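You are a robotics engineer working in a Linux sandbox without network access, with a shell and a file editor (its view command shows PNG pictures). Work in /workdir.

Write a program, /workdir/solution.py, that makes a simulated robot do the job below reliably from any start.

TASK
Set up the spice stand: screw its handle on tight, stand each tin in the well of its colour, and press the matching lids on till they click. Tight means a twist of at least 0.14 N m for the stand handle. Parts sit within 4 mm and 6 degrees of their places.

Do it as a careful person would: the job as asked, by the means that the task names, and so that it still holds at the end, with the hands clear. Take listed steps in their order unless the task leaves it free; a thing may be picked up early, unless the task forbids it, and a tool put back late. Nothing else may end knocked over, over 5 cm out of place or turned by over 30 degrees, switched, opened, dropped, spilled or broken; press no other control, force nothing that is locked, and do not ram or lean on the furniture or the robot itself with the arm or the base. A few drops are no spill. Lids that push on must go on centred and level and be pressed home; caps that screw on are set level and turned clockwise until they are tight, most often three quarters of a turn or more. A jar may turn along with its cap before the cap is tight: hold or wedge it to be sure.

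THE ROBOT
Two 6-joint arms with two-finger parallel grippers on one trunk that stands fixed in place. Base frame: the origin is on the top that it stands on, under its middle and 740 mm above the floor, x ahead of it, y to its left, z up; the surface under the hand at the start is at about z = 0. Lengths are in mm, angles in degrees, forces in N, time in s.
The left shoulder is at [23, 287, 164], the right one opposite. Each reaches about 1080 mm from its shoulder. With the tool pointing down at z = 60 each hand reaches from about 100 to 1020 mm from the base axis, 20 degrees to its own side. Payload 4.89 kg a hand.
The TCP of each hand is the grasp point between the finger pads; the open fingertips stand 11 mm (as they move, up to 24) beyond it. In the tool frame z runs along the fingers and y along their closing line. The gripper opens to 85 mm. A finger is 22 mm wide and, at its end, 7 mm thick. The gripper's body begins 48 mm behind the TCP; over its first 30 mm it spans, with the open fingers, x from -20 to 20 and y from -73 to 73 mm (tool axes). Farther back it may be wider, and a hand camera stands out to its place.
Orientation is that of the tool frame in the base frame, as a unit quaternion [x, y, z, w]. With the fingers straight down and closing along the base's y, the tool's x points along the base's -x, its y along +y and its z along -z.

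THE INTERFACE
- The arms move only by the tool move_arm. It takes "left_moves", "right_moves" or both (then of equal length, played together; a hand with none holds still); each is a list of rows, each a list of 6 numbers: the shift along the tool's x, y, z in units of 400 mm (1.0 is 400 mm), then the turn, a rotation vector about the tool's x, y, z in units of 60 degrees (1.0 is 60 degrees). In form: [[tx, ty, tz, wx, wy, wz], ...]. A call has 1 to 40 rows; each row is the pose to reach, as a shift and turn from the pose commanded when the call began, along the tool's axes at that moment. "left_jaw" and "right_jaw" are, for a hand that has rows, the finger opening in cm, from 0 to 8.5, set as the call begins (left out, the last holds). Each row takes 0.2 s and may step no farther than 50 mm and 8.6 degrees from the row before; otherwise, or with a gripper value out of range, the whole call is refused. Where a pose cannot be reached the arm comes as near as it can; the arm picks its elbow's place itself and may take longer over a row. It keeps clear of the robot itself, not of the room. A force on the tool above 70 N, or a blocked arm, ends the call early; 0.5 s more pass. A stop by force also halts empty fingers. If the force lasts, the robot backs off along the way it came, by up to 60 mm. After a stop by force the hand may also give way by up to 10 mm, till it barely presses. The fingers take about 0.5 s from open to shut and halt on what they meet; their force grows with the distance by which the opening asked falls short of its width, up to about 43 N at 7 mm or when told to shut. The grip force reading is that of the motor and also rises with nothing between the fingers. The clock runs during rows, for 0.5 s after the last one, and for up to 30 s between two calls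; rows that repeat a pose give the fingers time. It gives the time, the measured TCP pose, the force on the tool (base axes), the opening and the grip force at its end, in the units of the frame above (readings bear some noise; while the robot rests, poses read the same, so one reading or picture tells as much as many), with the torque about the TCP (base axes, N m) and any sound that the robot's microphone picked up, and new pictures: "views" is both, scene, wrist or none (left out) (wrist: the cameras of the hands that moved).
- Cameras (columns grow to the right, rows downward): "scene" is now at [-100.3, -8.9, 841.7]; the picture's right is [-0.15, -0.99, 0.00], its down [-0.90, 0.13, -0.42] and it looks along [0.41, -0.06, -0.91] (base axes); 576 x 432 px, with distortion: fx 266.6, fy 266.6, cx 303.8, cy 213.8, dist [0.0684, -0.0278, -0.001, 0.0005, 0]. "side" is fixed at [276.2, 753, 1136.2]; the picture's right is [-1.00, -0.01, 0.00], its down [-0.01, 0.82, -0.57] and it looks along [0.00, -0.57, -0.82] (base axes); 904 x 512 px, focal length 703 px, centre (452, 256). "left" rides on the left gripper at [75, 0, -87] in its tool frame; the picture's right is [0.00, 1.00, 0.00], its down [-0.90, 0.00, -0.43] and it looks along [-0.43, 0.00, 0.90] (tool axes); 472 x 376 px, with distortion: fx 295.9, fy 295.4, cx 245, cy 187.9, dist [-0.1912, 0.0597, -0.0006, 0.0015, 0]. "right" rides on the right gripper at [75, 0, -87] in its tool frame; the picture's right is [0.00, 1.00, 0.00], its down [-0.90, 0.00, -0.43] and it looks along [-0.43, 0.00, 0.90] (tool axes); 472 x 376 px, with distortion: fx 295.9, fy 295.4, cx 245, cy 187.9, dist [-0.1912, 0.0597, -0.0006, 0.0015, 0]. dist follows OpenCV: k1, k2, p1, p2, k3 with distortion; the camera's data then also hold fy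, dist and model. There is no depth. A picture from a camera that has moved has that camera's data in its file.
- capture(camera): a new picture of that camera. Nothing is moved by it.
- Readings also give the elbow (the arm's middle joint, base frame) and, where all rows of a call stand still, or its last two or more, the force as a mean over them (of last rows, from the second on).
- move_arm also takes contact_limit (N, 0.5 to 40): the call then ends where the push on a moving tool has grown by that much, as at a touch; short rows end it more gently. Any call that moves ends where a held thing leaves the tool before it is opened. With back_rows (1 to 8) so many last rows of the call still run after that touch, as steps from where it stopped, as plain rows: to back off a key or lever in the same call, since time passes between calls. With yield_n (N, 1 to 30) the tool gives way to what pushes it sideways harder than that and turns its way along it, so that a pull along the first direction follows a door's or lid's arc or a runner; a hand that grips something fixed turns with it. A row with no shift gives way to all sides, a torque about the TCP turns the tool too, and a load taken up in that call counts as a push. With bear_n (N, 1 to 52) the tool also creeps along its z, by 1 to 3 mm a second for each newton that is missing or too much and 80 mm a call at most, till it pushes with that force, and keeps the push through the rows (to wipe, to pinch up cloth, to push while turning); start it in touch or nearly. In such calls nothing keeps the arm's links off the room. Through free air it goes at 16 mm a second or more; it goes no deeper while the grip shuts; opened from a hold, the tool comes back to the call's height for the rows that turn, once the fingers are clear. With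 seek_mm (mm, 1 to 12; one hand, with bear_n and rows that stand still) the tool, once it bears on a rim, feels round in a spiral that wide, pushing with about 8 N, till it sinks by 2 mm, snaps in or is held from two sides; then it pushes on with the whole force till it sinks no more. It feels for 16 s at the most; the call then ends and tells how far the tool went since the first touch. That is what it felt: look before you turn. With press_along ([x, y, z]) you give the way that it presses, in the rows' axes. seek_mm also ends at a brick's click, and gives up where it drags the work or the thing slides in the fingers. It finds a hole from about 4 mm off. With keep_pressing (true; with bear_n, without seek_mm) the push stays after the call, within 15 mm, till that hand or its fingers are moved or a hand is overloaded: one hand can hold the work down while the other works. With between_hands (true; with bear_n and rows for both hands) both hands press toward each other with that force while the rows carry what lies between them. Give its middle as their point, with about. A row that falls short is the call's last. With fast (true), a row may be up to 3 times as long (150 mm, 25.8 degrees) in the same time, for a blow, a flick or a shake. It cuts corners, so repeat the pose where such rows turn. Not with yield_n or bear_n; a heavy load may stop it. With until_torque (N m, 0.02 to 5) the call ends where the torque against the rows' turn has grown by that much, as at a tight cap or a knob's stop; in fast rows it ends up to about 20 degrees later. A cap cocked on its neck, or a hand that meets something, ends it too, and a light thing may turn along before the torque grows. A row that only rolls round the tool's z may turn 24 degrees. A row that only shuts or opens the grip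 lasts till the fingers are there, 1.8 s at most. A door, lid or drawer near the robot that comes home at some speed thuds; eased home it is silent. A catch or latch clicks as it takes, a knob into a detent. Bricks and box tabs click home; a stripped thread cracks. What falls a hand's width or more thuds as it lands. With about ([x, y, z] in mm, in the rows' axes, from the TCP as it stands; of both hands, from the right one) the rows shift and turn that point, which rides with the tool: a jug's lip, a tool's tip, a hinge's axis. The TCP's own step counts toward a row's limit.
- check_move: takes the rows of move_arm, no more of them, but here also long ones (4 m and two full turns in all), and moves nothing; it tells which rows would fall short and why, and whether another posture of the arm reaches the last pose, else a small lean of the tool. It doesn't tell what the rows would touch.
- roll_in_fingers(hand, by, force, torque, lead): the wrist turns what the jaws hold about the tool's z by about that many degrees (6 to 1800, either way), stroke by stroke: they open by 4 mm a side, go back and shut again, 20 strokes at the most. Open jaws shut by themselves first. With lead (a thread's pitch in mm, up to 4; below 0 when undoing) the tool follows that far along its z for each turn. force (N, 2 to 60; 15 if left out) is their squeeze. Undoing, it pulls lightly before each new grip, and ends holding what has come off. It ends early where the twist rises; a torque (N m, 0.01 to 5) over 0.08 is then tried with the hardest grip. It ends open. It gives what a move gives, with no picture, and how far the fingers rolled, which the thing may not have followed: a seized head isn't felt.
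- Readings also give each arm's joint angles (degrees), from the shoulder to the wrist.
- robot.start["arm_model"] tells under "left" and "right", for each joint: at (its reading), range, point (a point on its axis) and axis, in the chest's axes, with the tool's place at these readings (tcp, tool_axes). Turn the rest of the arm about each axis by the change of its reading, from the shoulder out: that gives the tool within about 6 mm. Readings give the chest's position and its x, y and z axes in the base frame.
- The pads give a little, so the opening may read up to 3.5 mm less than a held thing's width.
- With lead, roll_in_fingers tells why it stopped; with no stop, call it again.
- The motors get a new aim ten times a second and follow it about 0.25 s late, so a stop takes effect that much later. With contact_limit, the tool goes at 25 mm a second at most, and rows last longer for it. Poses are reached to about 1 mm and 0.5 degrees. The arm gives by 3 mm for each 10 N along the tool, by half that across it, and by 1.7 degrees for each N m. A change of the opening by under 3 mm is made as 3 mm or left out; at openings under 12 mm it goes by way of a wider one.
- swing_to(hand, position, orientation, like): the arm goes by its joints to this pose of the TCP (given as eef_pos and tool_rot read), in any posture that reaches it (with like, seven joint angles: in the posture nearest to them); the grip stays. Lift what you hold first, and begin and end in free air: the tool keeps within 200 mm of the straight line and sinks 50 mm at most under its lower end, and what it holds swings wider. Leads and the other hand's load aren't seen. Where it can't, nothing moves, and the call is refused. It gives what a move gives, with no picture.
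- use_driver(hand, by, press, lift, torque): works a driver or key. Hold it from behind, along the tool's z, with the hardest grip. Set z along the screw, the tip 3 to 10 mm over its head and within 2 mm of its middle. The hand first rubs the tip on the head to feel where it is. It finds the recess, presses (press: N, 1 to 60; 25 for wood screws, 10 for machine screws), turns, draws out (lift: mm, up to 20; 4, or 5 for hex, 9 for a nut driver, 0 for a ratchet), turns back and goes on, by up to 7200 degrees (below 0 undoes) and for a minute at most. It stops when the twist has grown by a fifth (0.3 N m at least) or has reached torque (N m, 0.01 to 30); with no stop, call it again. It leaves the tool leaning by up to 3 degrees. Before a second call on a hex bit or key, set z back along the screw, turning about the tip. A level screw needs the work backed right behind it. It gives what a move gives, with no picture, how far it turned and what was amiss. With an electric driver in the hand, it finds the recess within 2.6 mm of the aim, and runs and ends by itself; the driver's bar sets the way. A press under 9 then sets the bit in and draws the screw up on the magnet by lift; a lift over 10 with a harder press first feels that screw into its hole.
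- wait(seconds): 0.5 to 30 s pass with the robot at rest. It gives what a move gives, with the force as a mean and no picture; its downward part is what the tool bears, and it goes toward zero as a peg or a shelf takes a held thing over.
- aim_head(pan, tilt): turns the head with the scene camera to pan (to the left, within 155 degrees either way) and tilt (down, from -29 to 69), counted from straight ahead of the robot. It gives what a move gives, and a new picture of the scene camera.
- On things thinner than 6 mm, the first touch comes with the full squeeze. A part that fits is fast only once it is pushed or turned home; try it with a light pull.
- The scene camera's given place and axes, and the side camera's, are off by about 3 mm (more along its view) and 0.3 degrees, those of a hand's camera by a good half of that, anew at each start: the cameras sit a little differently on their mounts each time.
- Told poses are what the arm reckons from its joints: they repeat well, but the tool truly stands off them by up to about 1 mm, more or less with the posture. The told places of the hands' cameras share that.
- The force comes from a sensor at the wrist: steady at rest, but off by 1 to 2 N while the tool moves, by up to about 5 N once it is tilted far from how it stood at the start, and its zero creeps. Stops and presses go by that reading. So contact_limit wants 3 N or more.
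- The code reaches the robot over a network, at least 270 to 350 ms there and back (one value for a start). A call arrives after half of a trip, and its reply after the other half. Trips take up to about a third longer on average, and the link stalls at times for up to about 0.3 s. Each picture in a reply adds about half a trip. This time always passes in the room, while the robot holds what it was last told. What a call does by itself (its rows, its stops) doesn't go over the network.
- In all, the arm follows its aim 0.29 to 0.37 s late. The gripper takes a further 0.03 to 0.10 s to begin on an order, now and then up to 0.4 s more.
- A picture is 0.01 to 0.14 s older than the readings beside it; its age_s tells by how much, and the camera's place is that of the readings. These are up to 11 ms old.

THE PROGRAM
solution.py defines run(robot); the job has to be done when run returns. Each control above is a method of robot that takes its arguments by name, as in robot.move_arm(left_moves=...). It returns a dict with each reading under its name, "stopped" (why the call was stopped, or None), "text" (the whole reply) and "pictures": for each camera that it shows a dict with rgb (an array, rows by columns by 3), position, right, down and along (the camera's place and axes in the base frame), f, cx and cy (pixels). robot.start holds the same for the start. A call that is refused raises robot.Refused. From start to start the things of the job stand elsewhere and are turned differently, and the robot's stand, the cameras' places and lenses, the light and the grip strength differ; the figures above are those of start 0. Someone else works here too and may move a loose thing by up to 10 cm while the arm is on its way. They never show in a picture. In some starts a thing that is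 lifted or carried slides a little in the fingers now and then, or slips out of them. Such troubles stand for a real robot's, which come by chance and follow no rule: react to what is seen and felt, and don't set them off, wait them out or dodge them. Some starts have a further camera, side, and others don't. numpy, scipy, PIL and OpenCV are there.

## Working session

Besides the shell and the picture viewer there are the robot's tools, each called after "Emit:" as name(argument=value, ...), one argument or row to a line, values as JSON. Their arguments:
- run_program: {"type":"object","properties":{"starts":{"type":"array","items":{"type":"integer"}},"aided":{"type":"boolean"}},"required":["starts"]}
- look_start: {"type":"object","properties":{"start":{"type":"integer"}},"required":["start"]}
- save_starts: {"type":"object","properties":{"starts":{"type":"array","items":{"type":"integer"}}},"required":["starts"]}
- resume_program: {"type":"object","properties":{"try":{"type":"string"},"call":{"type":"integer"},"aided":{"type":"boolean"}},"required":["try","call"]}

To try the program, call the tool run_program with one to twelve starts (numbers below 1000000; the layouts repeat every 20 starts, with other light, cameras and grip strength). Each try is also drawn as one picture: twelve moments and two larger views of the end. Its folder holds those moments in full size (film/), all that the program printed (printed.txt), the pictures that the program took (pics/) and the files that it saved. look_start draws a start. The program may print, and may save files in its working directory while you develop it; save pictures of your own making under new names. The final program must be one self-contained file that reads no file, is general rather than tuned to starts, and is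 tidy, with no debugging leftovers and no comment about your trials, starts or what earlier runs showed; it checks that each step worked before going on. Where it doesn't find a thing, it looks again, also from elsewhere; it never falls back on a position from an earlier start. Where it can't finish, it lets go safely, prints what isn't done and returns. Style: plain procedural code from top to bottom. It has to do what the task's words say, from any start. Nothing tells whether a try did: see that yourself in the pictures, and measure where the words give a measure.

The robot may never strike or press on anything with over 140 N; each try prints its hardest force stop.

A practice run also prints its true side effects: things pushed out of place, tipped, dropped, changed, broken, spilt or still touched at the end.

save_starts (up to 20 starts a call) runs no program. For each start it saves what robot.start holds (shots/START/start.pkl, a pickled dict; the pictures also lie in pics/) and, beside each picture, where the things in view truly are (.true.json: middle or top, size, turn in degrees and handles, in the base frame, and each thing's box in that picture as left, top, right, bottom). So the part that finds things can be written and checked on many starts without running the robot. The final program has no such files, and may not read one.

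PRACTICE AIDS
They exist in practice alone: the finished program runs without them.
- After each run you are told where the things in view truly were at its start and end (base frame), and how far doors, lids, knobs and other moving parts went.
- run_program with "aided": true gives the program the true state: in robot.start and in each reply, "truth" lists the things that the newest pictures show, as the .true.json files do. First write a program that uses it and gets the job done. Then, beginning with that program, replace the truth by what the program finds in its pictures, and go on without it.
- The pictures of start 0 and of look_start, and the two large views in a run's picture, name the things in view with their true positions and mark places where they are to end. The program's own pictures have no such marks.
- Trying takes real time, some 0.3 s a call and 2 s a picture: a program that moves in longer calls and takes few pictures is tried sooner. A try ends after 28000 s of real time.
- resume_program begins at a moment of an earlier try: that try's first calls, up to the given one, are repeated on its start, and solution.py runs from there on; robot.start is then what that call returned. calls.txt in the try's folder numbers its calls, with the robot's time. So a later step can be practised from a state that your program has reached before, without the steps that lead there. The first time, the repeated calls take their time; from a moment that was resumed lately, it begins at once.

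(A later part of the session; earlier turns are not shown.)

Emit:
run_program(
  starts=[0,1,2,3,4,5,6,7,8,9],
  aided=true,
)

```text
start 0: the program ran to its end; ended at 56 s after 42 calls; force stops 0; side effects: none; picture: runs/009_start0/film.png
truly, at the start (base frame, mm): spice stand middle [290.0, -36.0, 30.0], turned -91.0 degrees; yellow spice tin middle [426.0, 317.0, 32.0], turned -115.0 degrees; red spice tin middle [296.0, 299.0, 36.0], turned -108.0 degrees; green spice tin middle [376.0, 215.0, 36.0], turned -50.0 degrees; white spice tin middle [119.0, 196.0, 23.0], turned 96.0 degrees; black spice tin middle [393.0, 115.0, 36.0], turned -119.0 degrees; purple spice tin middle [313.0, 131.0, 36.0], turned -91.0 degrees; yellow tin lid middle [382.0, -390.0, 17.0], turned -73.0 degrees; red tin lid middle [468.0, -341.0, 14.0], turned 44.0 degrees; green tin lid middle [337.0, -205.0, 17.0], turned 13.0 degrees; white tin lid middle [431.0, -219.0, 17.0], turned 98.0 degrees; black tin lid middle [226.0, -292.0, 17.0], turned 31.0 degrees; purple tin lid middle [309.0, -296.0, 17.0], turned 89.0 degrees; stand handle middle [249.0, -416.0, 21.0], turned -156.0 degrees; spice stand leaflet middle [581.0, -29.0, 133.0], turned -91.0 degrees; white prep board middle [311.0, -49.0, 5.0], turned -91.0 degrees
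truly, at the end (base frame, mm): spice stand middle [290.0, -36.0, 30.0], turned -91.0 degrees; yellow spice tin middle [426.0, 317.0, 32.0], turned -115.0 degrees; red spice tin middle [296.0, 299.0, 36.0], turned -108.0 degrees; green spice tin middle [376.0, 215.0, 36.0], turned -50.0 degrees; white spice tin middle [119.0, 196.0, 23.0], turned 96.0 degrees; black spice tin middle [393.0, 115.0, 36.0], turned -119.0 degrees; purple spice tin middle [313.0, 131.0, 36.0], turned -91.0 degrees; yellow tin lid middle [382.0, -390.0, 17.0], turned -73.0 degrees; red tin lid middle [468.0, -341.0, 14.0], turned 44.0 degrees; green tin lid middle [337.0, -205.0, 17.0], turned 13.0 degrees; white tin lid middle [431.0, -219.0, 17.0], turned 98.0 degrees; black tin lid middle [226.0, -292.0, 17.0], turned 31.0 degrees; purple tin lid middle [309.0, -296.0, 17.0], turned 89.0 degrees; stand handle middle [249.0, -416.0, 21.0], turned -156.0 degrees; green napkin middle [288.0, -614.0, 23.0], its own corners [[303.0, -617.0, 1.0], [321.0, -510.0, 1.0], [256.0, -545.0, 14.0], [271.0, -733.0, 1.0]], 23% lying open
True
True
True
True
True
True
True
True
True
True
True
True

start 1: the program ran to its end; ended at 59 s after 42 calls; force stops 0; side effects: none; picture: runs/009_start1/film.png
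truly, at the start (base frame, mm): spice stand middle [360.0, 36.0, 30.0], turned -90.0 degrees; yellow spice tin middle [382.0, 403.0, 32.0], turned -104.0 degrees; red spice tin middle [162.0, 188.0, 23.0], turned 87.0 degrees; green spice tin middle [535.0, 341.0, 31.0], turned 157.0 degrees; white spice tin middle [181.0, 327.0, 26.0], turned 14.0 degrees; black spice tin middle [451.0, 215.0, 36.0], turned -72.0 degrees; purple spice tin middle [347.0, 255.0, 36.0], turned -61.0 degrees; yellow tin lid middle [474.0, -293.0, 17.0], turned -135.0 degrees; red tin lid middle [478.0, -206.0, 17.0], turned 144.0 degrees; green tin lid middle [358.0, -129.0, 17.0], turned 90.0 degrees; white tin lid middle [448.0, -130.0, 17.0], turned 90.0 degrees; black tin lid middle [280.0, -131.0, 17.0], turned -31.0 degrees; purple tin lid middle [298.0, -282.0, 17.0], turned -152.0 degrees; stand handle middle [291.0, -203.0, 25.0], turned 90.0 degrees; spice stand leaflet middle [633.0, 45.0, 133.0], turned -91.0 degrees; white prep board middle [360.0, 36.0, 5.0], turned -90.0 degrees
truly, at the end (base frame, mm): spice stand middle [360.0, 36.0, 30.0], turned -90.0 degrees; yellow spice tin middle [382.0, 403.0, 32.0], turned -104.0 degrees; red spice tin middle [162.0, 188.0, 23.0], turned 87.0 degrees; green spice tin middle [535.0, 341.0, 31.0], turned 157.0 degrees; white spice tin middle [181.0, 327.0, 26.0], turned 14.0 degrees; black spice tin middle [451.0, 215.0, 36.0], turned -72.0 degrees; purple spice tin middle [347.0, 255.0, 36.0], turned -61.0 degrees; yellow tin lid middle [474.0, -293.0, 17.0], turned -135.0 degrees; red tin lid middle [478.0, -206.0, 17.0], turned 144.0 degrees; green tin lid middle [358.0, -129.0, 17.0], turned 90.0 degrees; white tin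 lid middle [448.0, -130.0, 17.0], turned 90.0 degrees; black tin lid middle [280.0, -131.0, 17.0], turned -31.0 degrees; purple tin lid middle [298.0, -282.0, 17.0], turned -152.0 degrees; stand handle middle [291.0, -203.0, 25.0], turned 90.0 degrees; green napkin middle [338.0, -514.0, 23.0], its own corners [[353.0, -517.0, 1.0], [371.0, -410.0, 1.0], [306.0, -445.0, 14.0], [321.0, -633.0, 1.0]], 23% lying open
True
True
True
True
True
True
True
True
True
True
True
True

start 2: the program ran to its end; ended at 55 s after 42 calls; force stops 0; side effects: none; picture: runs/009_start2/film.png
truly, at the start (base frame, mm): spice stand middle [353.0, -21.0, 30.0], turned -89.0 degrees; yellow spice tin middle [359.0, 319.0, 36.0], turned 40.0 degrees; red spice tin middle [260.0, 158.0, 36.0], turned -107.0 degrees; green spice tin middle [455.0, 320.0, 36.0], turned -126.0 degrees; white spice tin middle [166.0, 273.0, 26.0], turned -45.0 degrees; black spice tin middle [480.0, 170.0, 36.0], turned 108.0 degrees; purple spice tin middle [350.0, 144.0, 36.0], turned -138.0 degrees; yellow tin lid middle [268.0, -269.0, 17.0], turned 91.0 degrees; red tin lid middle [518.0, -319.0, 15.0], turned 59.0 degrees; green tin lid middle [357.0, -185.0, 17.0], turned 91.0 degrees; white tin lid middle [446.0, -196.0, 17.0], turned 70.0 degrees; black tin lid middle [267.0, -187.0, 17.0], turned 91.0 degrees; purple tin lid middle [302.0, -371.0, 17.0], turned -101.0 degrees; stand handle middle [409.0, -320.0, 25.0], turned -116.0 degrees; spice stand leaflet middle [631.0, 5.0, 133.0], turned -89.0 degrees
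truly, at the end (base frame, mm): spice stand middle [353.0, -21.0, 30.0], turned -89.0 degrees; yellow spice tin middle [359.0, 319.0, 36.0], turned 40.0 degrees; red spice tin middle [260.0, 158.0, 36.0], turned -107.0 degrees; green spice tin middle [455.0, 320.0, 36.0], turned -126.0 degrees; white spice tin middle [166.0, 273.0, 26.0], turned -45.0 degrees; black spice tin middle [480.0, 170.0, 36.0], turned 108.0 degrees; purple spice tin middle [350.0, 144.0, 36.0], turned -138.0 degrees; yellow tin lid middle [268.0, -269.0, 17.0], turned 91.0 degrees; red tin lid middle [518.0, -319.0, 15.0], turned 59.0 degrees; green tin lid middle [357.0, -185.0, 17.0], turned 91.0 degrees; white tin lid middle [446.0, -196.0, 17.0], turned 70.0 degrees; black tin lid middle [267.0, -187.0, 17.0], turned 91.0 degrees; purple tin lid middle [302.0, -371.0, 17.0], turned -101.0 degrees; stand handle middle [409.0, -320.0, 25.0], turned -116.0 degrees; green napkin middle [338.0, -614.0, 23.0], its own corners [[353.0, -617.0, 1.0], [371.0, -510.0, 1.0], [306.0, -545.0, 14.0], [321.0, -733.0, 1.0]], 23% lying open
True
True
True
True
True
True
True
True
True
True
True
True

start 3: the program ran to its end; ended at 55 s after 42 calls; force stops 0; side effects: none; picture: runs/009_start3/film.png
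truly, at the start (base frame, mm): spice stand middle [316.0, 17.0, 30.0], turned -91.0 degrees; yellow spice tin middle [320.0, 287.0, 36.0], turned -82.0 degrees; red spice tin middle [218.0, 190.0, 36.0], turned -142.0 degrees; green spice tin middle [370.0, 359.0, 36.0], turned 149.0 degrees; white spice tin middle [253.0, 309.0, 36.0], turned -83.0 degrees; black spice tin middle [409.0, 196.0, 36.0], turned -73.0 degrees; purple spice tin middle [305.0, 216.0, 36.0], turned 139.0 degrees; yellow tin lid middle [213.0, -255.0, 17.0], turned -152.0 degrees; red tin lid middle [421.0, -290.0, 17.0], turned -22.0 degrees; green tin lid middle [315.0, -177.0, 17.0], turned -108.0 degrees; white tin lid middle [440.0, -165.0, 17.0], turned 176.0 degrees; black tin lid middle [234.0, -158.0, 17.0], turned -104.0 degrees; purple tin lid middle [292.0, -292.0, 17.0], turned 175.0 degrees; stand handle middle [278.0, -357.0, 15.0], turned -88.0 degrees; spice stand leaflet middle [587.0, 56.0, 133.0], turned -91.0 degrees; white prep board middle [316.0, 17.0, 5.0], turned -91.0 degrees
truly, at the end (base frame, mm): spice stand middle [316.0, 17.0, 30.0], turned -91.0 degrees; yellow spice tin middle [320.0, 287.0, 36.0], turned -82.0 degrees; red spice tin middle [218.0, 190.0, 36.0], turned -142.0 degrees; green spice tin middle [370.0, 359.0, 36.0], turned 149.0 degrees; white spice tin middle [253.0, 309.0, 36.0], turned -83.0 degrees; black spice tin middle [409.0, 196.0, 36.0], turned -73.0 degrees; purple spice tin middle [305.0, 216.0, 36.0], turned 139.0 degrees; yellow tin lid middle [213.0, -255.0, 17.0], turned -152.0 degrees; red tin lid middle [421.0, -290.0, 17.0], turned -22.0 degrees; green tin lid middle [315.0, -177.0, 17.0], turned -108.0 degrees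; white tin lid middle [440.0, -165.0, 17.0], turned 176.0 degrees; black tin lid middle [234.0, -158.0, 17.0], turned -104.0 degrees; purple tin lid middle [292.0, -292.0, 17.0], turned 175.0 degrees; stand handle middle [278.0, -357.0, 15.0], turned -88.0 degrees; green napkin middle [288.0, -564.0, 23.0], its own corners [[303.0, -567.0, 1.0], [321.0, -460.0, 1.0], [256.0, -495.0, 14.0], [271.0, -683.0, 1.0]], 23% lying open
True
True
True
True
True
True
True
True
True
True
True
True

start 4: the program ran to its end; ended at 57 s after 42 calls; force stops 0; side effects: none; picture: runs/009_start4/film.png
truly, at the start (base frame, mm): spice stand middle [313.0, 103.0, 30.0], turned -90.0 degrees; yellow spice tin middle [334.0, 389.0, 36.0], turned 177.0 degrees; red spice tin middle [244.0, 257.0, 36.0], turned -16.0 degrees; green spice tin middle [424.0, 390.0, 36.0], turned -151.0 degrees; white spice tin middle [173.0, 360.0, 36.0], turned -103.0 degrees; black spice tin middle [448.0, 250.0, 36.0], turned -5.0 degrees; purple spice tin middle [343.0, 283.0, 36.0], turned 150.0 degrees; yellow tin lid middle [214.0, -174.0, 17.0], turned -39.0 degrees; red tin lid middle [467.0, -204.0, 16.0], turned 140.0 degrees; green tin lid middle [313.0, -62.0, 17.0], turned 90.0 degrees; white tin lid middle [437.0, -63.0, 17.0], turned 54.0 degrees; black tin lid middle [204.0, -73.0, 17.0], turned -54.0 degrees; purple tin lid middle [360.0, -154.0, 17.0], turned 135.0 degrees; stand handle middle [295.0, -235.0, 22.0], turned -10.0 degrees; spice stand leaflet middle [587.0, 100.0, 133.0], turned -89.0 degrees; white prep board middle [313.0, 103.0, 5.0], turned -90.0 degrees
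truly, at the end (base frame, mm): spice stand middle [313.0, 103.0, 30.0], turned -90.0 degrees; yellow spice tin middle [334.0, 389.0, 36.0], turned 177.0 degrees; red spice tin middle [244.0, 257.0, 36.0], turned -16.0 degrees; green spice tin middle [424.0, 390.0, 36.0], turned -151.0 degrees; white spice tin middle [173.0, 360.0, 36.0], turned -103.0 degrees; black spice tin middle [448.0, 250.0, 36.0], turned -5.0 degrees; purple spice tin middle [343.0, 283.0, 36.0], turned 150.0 degrees; yellow tin lid middle [214.0, -174.0, 17.0], turned -39.0 degrees; red tin lid middle [467.0, -204.0, 16.0], turned 140.0 degrees; green tin lid middle [313.0, -62.0, 17.0], turned 90.0 degrees; white tin lid middle [437.0, -63.0, 17.0], turned 54.0 degrees; black tin lid middle [204.0, -73.0, 17.0], turned -54.0 degrees; purple tin lid middle [360.0, -154.0, 17.0], turned 135.0 degrees; stand handle middle [295.0, -235.0, 22.0], turned -10.0 degrees; green napkin middle [288.0, -464.0, 23.0], its own corners [[303.0, -467.0, 1.0], [321.0, -360.0, 1.0], [256.0, -395.0, 14.0], [271.0, -583.0, 1.0]], 23% lying open
True
True
True
True
True
True
True
True
True
True
True
True

start 5: the program ran to its end; ended at 55 s after 42 calls; force stops 0; side effects: none; picture: runs/009_start5/film.png
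truly, at the start (base frame, mm): spice stand middle [313.0, 3.0, 30.0], turned -90.0 degrees; yellow spice tin middle [360.0, 352.0, 36.0], turned -82.0 degrees; red spice tin middle [210.0, 202.0, 36.0], turned -128.0 degrees; green spice tin middle [330.0, 268.0, 36.0], turned -174.0 degrees; white spice tin middle [140.0, 308.0, 26.0], turned 84.0 degrees; black spice tin middle [432.0, 173.0, 36.0], turned 118.0 degrees; purple spice tin middle [303.0, 161.0, 36.0], turned 26.0 degrees; yellow tin lid middle [384.0, -313.0, 17.0], turned 42.0 degrees; red tin lid middle [281.0, -342.0, 17.0], turned 161.0 degrees; green tin lid middle [348.0, -170.0, 17.0], turned -143.0 degrees; white tin lid middle [441.0, -163.0, 17.0], turned 175.0 degrees; black tin lid middle [199.0, -158.0, 17.0], turned -62.0 degrees; purple tin lid middle [470.0, -297.0, 15.0], turned 35.0 degrees; stand handle middle [376.0, -238.0, 25.0], turned 33.0 degrees; spice stand leaflet middle [583.0, 3.0, 133.0], turned -90.0 degrees; white prep board middle [313.0, 3.0, 5.0], turned -90.0 degrees
truly, at the end (base frame, mm): spice stand middle [313.0, 3.0, 30.0], turned -90.0 degrees; yellow spice tin middle [360.0, 352.0, 36.0], turned -82.0 degrees; red spice tin middle [210.0, 202.0, 36.0], turned -128.0 degrees; green spice tin middle [330.0, 268.0, 36.0], turned -174.0 degrees; white spice tin middle [140.0, 308.0, 26.0], turned 84.0 degrees; black spice tin middle [432.0, 173.0, 36.0], turned 118.0 degrees; purple spice tin middle [303.0, 161.0, 36.0], turned 26.0 degrees; yellow tin lid middle [384.0, -313.0, 17.0], turned 42.0 degrees; red tin lid middle [281.0, -342.0, 17.0], turned 161.0 degrees; green tin lid middle [348.0, -170.0, 17.0], turned -143.0 degrees; white tin lid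 middle [441.0, -163.0, 17.0], turned 175.0 degrees; black tin lid middle [199.0, -158.0, 17.0], turned -62.0 degrees; purple tin lid middle [470.0, -297.0, 15.0], turned 35.0 degrees; stand handle middle [376.0, -238.0, 25.0], turned 33.0 degrees; green napkin middle [288.0, -564.0, 23.0], its own corners [[303.0, -567.0, 1.0], [321.0, -460.0, 1.0], [256.0, -495.0, 14.0], [271.0, -683.0, 1.0]], 23% lying open
True
True
True
True
True
True
True
True
True
True
True
True

start 6: the program ran to its end; ended at 56 s after 42 calls; force stops 0; side effects: none; picture: runs/009_start6/film.png
truly, at the start (base frame, mm): spice stand middle [341.0, -8.0, 30.0], turned -177.0 degrees; yellow spice tin middle [379.0, 369.0, 32.0], turned 131.0 degrees; red spice tin middle [211.0, 159.0, 36.0], turned 80.0 degrees; green spice tin middle [315.0, 251.0, 36.0], turned 71.0 degrees; white spice tin middle [126.0, 238.0, 26.0], turned -36.0 degrees; black spice tin middle [405.0, 213.0, 36.0], turned -75.0 degrees; purple spice tin middle [300.0, 173.0, 36.0], turned -127.0 degrees; yellow tin lid middle [331.0, -243.0, 17.0], turned -65.0 degrees; red tin lid middle [470.0, -258.0, 15.0], turned -98.0 degrees; green tin lid middle [313.0, -162.0, 17.0], turned 90.0 degrees; white tin lid middle [403.0, -162.0, 17.0], turned 90.0 degrees; black tin lid middle [156.0, -128.0, 15.0], turned 16.0 degrees; purple tin lid middle [300.0, -330.0, 17.0], turned 153.0 degrees; stand handle middle [407.0, -324.0, 25.0], turned -26.0 degrees; spice stand leaflet middle [579.0, 68.0, 133.0], turned -89.0 degrees; white prep board middle [313.0, 3.0, 5.0], turned -90.0 degrees
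truly, at the end (base frame, mm): spice stand middle [341.0, -8.0, 30.0], turned -177.0 degrees; yellow spice tin middle [379.0, 369.0, 32.0], turned 131.0 degrees; red spice tin middle [211.0, 159.0, 36.0], turned 80.0 degrees; green spice tin middle [315.0, 251.0, 36.0], turned 71.0 degrees; white spice tin middle [126.0, 238.0, 26.0], turned -36.0 degrees; black spice tin middle [405.0, 213.0, 36.0], turned -75.0 degrees; purple spice tin middle [300.0, 173.0, 36.0], turned -127.0 degrees; yellow tin lid middle [331.0, -243.0, 17.0], turned -65.0 degrees; red tin lid middle [470.0, -258.0, 15.0], turned -98.0 degrees; green tin lid middle [313.0, -162.0, 17.0], turned 90.0 degrees; white tin lid middle [403.0, -162.0, 17.0], turned 90.0 degrees; black tin lid middle [156.0, -128.0, 15.0], turned 16.0 degrees; purple tin lid middle [300.0, -330.0, 17.0], turned 153.0 degrees; stand handle middle [407.0, -324.0, 25.0], turned -26.0 degrees; green napkin middle [288.0, -564.0, 23.0], its own corners [[303.0, -567.0, 1.0], [321.0, -460.0, 1.0], [256.0, -495.0, 14.0], [271.0, -683.0, 1.0]], 23% lying open
True
True
True
True
True
True
True
True
True
True
True
True

start 7: the program ran to its end; ended at 56 s after 42 calls; force stops 0; side effects: none; picture: runs/009_start7/film.png
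truly, at the start (base frame, mm): spice stand middle [363.0, 3.0, 30.0], turned -90.0 degrees; yellow spice tin middle [368.0, 327.0, 36.0], turned 80.0 degrees; red spice tin middle [262.0, 206.0, 36.0], turned -154.0 degrees; green spice tin middle [479.0, 294.0, 36.0], turned -23.0 degrees; white spice tin middle [195.0, 304.0, 31.0], turned 78.0 degrees; black spice tin middle [475.0, 222.0, 36.0], turned -75.0 degrees; purple spice tin middle [363.0, 183.0, 36.0], turned -90.0 degrees; yellow tin lid middle [209.0, -183.0, 16.0], turned -96.0 degrees; red tin lid middle [512.0, -277.0, 17.0], turned 71.0 degrees; green tin lid middle [377.0, -166.0, 17.0], turned 142.0 degrees; white tin lid middle [482.0, -144.0, 17.0], turned -175.0 degrees; black tin lid middle [297.0, -151.0, 17.0], turned 90.0 degrees; purple tin lid middle [363.0, -244.0, 17.0], turned 90.0 degrees; stand handle middle [329.0, -310.0, 25.0], turned 57.0 degrees; spice stand leaflet middle [633.0, 13.0, 133.0], turned -91.0 degrees; white prep board middle [363.0, 3.0, 5.0], turned -90.0 degrees
truly, at the end (base frame, mm): spice stand middle [363.0, 3.0, 30.0], turned -90.0 degrees; yellow spice tin middle [368.0, 327.0, 36.0], turned 80.0 degrees; red spice tin middle [262.0, 206.0, 36.0], turned -154.0 degrees; green spice tin middle [479.0, 294.0, 36.0], turned -23.0 degrees; white spice tin middle [195.0, 304.0, 31.0], turned 78.0 degrees; black spice tin middle [475.0, 222.0, 36.0], turned -75.0 degrees; purple spice tin middle [363.0, 183.0, 36.0], turned -90.0 degrees; yellow tin lid middle [209.0, -183.0, 16.0], turned -96.0 degrees; red tin lid middle [512.0, -277.0, 17.0], turned 71.0 degrees; green tin lid middle [377.0, -166.0, 17.0], turned 142.0 degrees; white tin lid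 middle [482.0, -144.0, 17.0], turned -175.0 degrees; black tin lid middle [297.0, -151.0, 17.0], turned 90.0 degrees; purple tin lid middle [363.0, -244.0, 17.0], turned 90.0 degrees; stand handle middle [329.0, -310.0, 25.0], turned 57.0 degrees; green napkin middle [338.0, -564.0, 23.0], its own corners [[353.0, -567.0, 1.0], [371.0, -460.0, 1.0], [306.0, -495.0, 14.0], [321.0, -683.0, 1.0]], 23% lying open
True
True
True
True
True
True
True
True
True
True
True
True

start 8: the program ran to its end; ended at 58 s after 42 calls; force stops 0; side effects: none; picture: runs/009_start8/film.png
truly, at the start (base frame, mm): spice stand middle [362.0, -58.0, 30.0], turned -90.0 degrees; yellow spice tin middle [353.0, 253.0, 36.0], turned -131.0 degrees; red spice tin middle [296.0, 101.0, 36.0], turned 86.0 degrees; green spice tin middle [481.0, 222.0, 36.0], turned -67.0 degrees; white spice tin middle [269.0, 311.0, 31.0], turned 118.0 degrees; black spice tin middle [468.0, 97.0, 36.0], turned 90.0 degrees; purple spice tin middle [387.0, 125.0, 36.0], turned -120.0 degrees; yellow tin lid middle [302.0, -393.0, 17.0], turned -169.0 degrees; red tin lid middle [508.0, -335.0, 17.0], turned 15.0 degrees; green tin lid middle [382.0, -212.0, 17.0], turned -83.0 degrees; white tin lid middle [454.0, -223.0, 17.0], turned 90.0 degrees; black tin lid middle [274.0, -224.0, 17.0], turned 90.0 degrees; purple tin lid middle [342.0, -302.0, 17.0], turned 43.0 degrees; stand handle middle [442.0, -404.0, 22.0], turned -68.0 degrees; spice stand leaflet middle [633.0, -47.0, 133.0], turned -90.0 degrees; white prep board middle [362.0, -58.0, 5.0], turned -90.0 degrees
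truly, at the end (base frame, mm): spice stand middle [362.0, -58.0, 30.0], turned -90.0 degrees; yellow spice tin middle [353.0, 253.0, 36.0], turned -131.0 degrees; red spice tin middle [296.0, 101.0, 36.0], turned 86.0 degrees; green spice tin middle [481.0, 222.0, 36.0], turned -67.0 degrees; white spice tin middle [269.0, 311.0, 31.0], turned 118.0 degrees; black spice tin middle [468.0, 97.0, 36.0], turned 90.0 degrees; purple spice tin middle [387.0, 125.0, 36.0], turned -120.0 degrees; yellow tin lid middle [302.0, -393.0, 17.0], turned -169.0 degrees; red tin lid middle [508.0, -335.0, 17.0], turned 15.0 degrees; green tin lid middle [382.0, -212.0, 17.0], turned -83.0 degrees; white tin lid middle [454.0, -223.0, 17.0], turned 90.0 degrees; black tin lid middle [274.0, -224.0, 17.0], turned 90.0 degrees; purple tin lid middle [342.0, -302.0, 17.0], turned 43.0 degrees; stand handle middle [442.0, -404.0, 22.0], turned -68.0 degrees; green napkin middle [338.0, -614.0, 23.0], its own corners [[353.0, -617.0, 1.0], [371.0, -510.0, 1.0], [306.0, -545.0, 14.0], [321.0, -733.0, 1.0]], 23% lying open
True
True
True
True
True
True
True
True
True
True
True
True

start 9: the program ran to its end; ended at 52 s after 42 calls; force stops 0; side effects: none; picture: runs/009_start9/film.png
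truly, at the start (base frame, mm): spice stand middle [358.0, 43.0, 30.0], turned -90.0 degrees; yellow spice tin middle [533.0, 316.0, 31.0], turned -69.0 degrees; red spice tin middle [162.0, 219.0, 23.0], turned -88.0 degrees; green spice tin middle [361.0, 312.0, 36.0], turned -69.0 degrees; white spice tin middle [293.0, 416.0, 31.0], turned -72.0 degrees; black spice tin middle [475.0, 228.0, 36.0], turned 55.0 degrees; purple spice tin middle [378.0, 203.0, 36.0], turned 105.0 degrees; yellow tin lid middle [290.0, -165.0, 17.0], turned -12.0 degrees; red tin lid middle [447.0, -204.0, 17.0], turned 90.0 degrees; green tin lid middle [380.0, -124.0, 17.0], turned 46.0 degrees; white tin lid middle [467.0, -131.0, 17.0], turned -65.0 degrees; black tin lid middle [482.0, -291.0, 17.0], turned 14.0 degrees; purple tin lid middle [334.0, -280.0, 17.0], turned 41.0 degrees; stand handle middle [603.0, -247.0, 15.0], turned -28.0 degrees; spice stand leaflet middle [633.0, 53.0, 133.0], turned -90.0 degrees; white prep board middle [358.0, 43.0, 5.0], turned -90.0 degrees
truly, at the end (base frame, mm): spice stand middle [358.0, 43.0, 30.0], turned -90.0 degrees; yellow spice tin middle [533.0, 316.0, 31.0], turned -69.0 degrees; red spice tin middle [162.0, 219.0, 23.0], turned -88.0 degrees; green spice tin middle [361.0, 312.0, 36.0], turned -69.0 degrees; white spice tin middle [293.0, 416.0, 31.0], turned -72.0 degrees; black spice tin middle [475.0, 228.0, 36.0], turned 55.0 degrees; purple spice tin middle [378.0, 203.0, 36.0], turned 105.0 degrees; red tin lid middle [447.0, -204.0, 17.0], turned 90.0 degrees; green tin lid middle [380.0, -124.0, 17.0], turned 46.0 degrees; white tin lid middle [467.0, -131.0, 17.0], turned -65.0 degrees; black tin lid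 middle [482.0, -291.0, 17.0], turned 14.0 degrees; purple tin lid middle [334.0, -280.0, 17.0], turned 41.0 degrees; stand handle middle [603.0, -247.0, 15.0], turned -28.0 degrees; green napkin middle [338.0, -514.0, 23.0], its own corners [[353.0, -517.0, 1.0], [371.0, -410.0, 1.0], [306.0, -445.0, 14.0], [321.0, -633.0, 1.0]], 23% lying open
True
True
True
True
True
True
True
True
True
True
True
True
```

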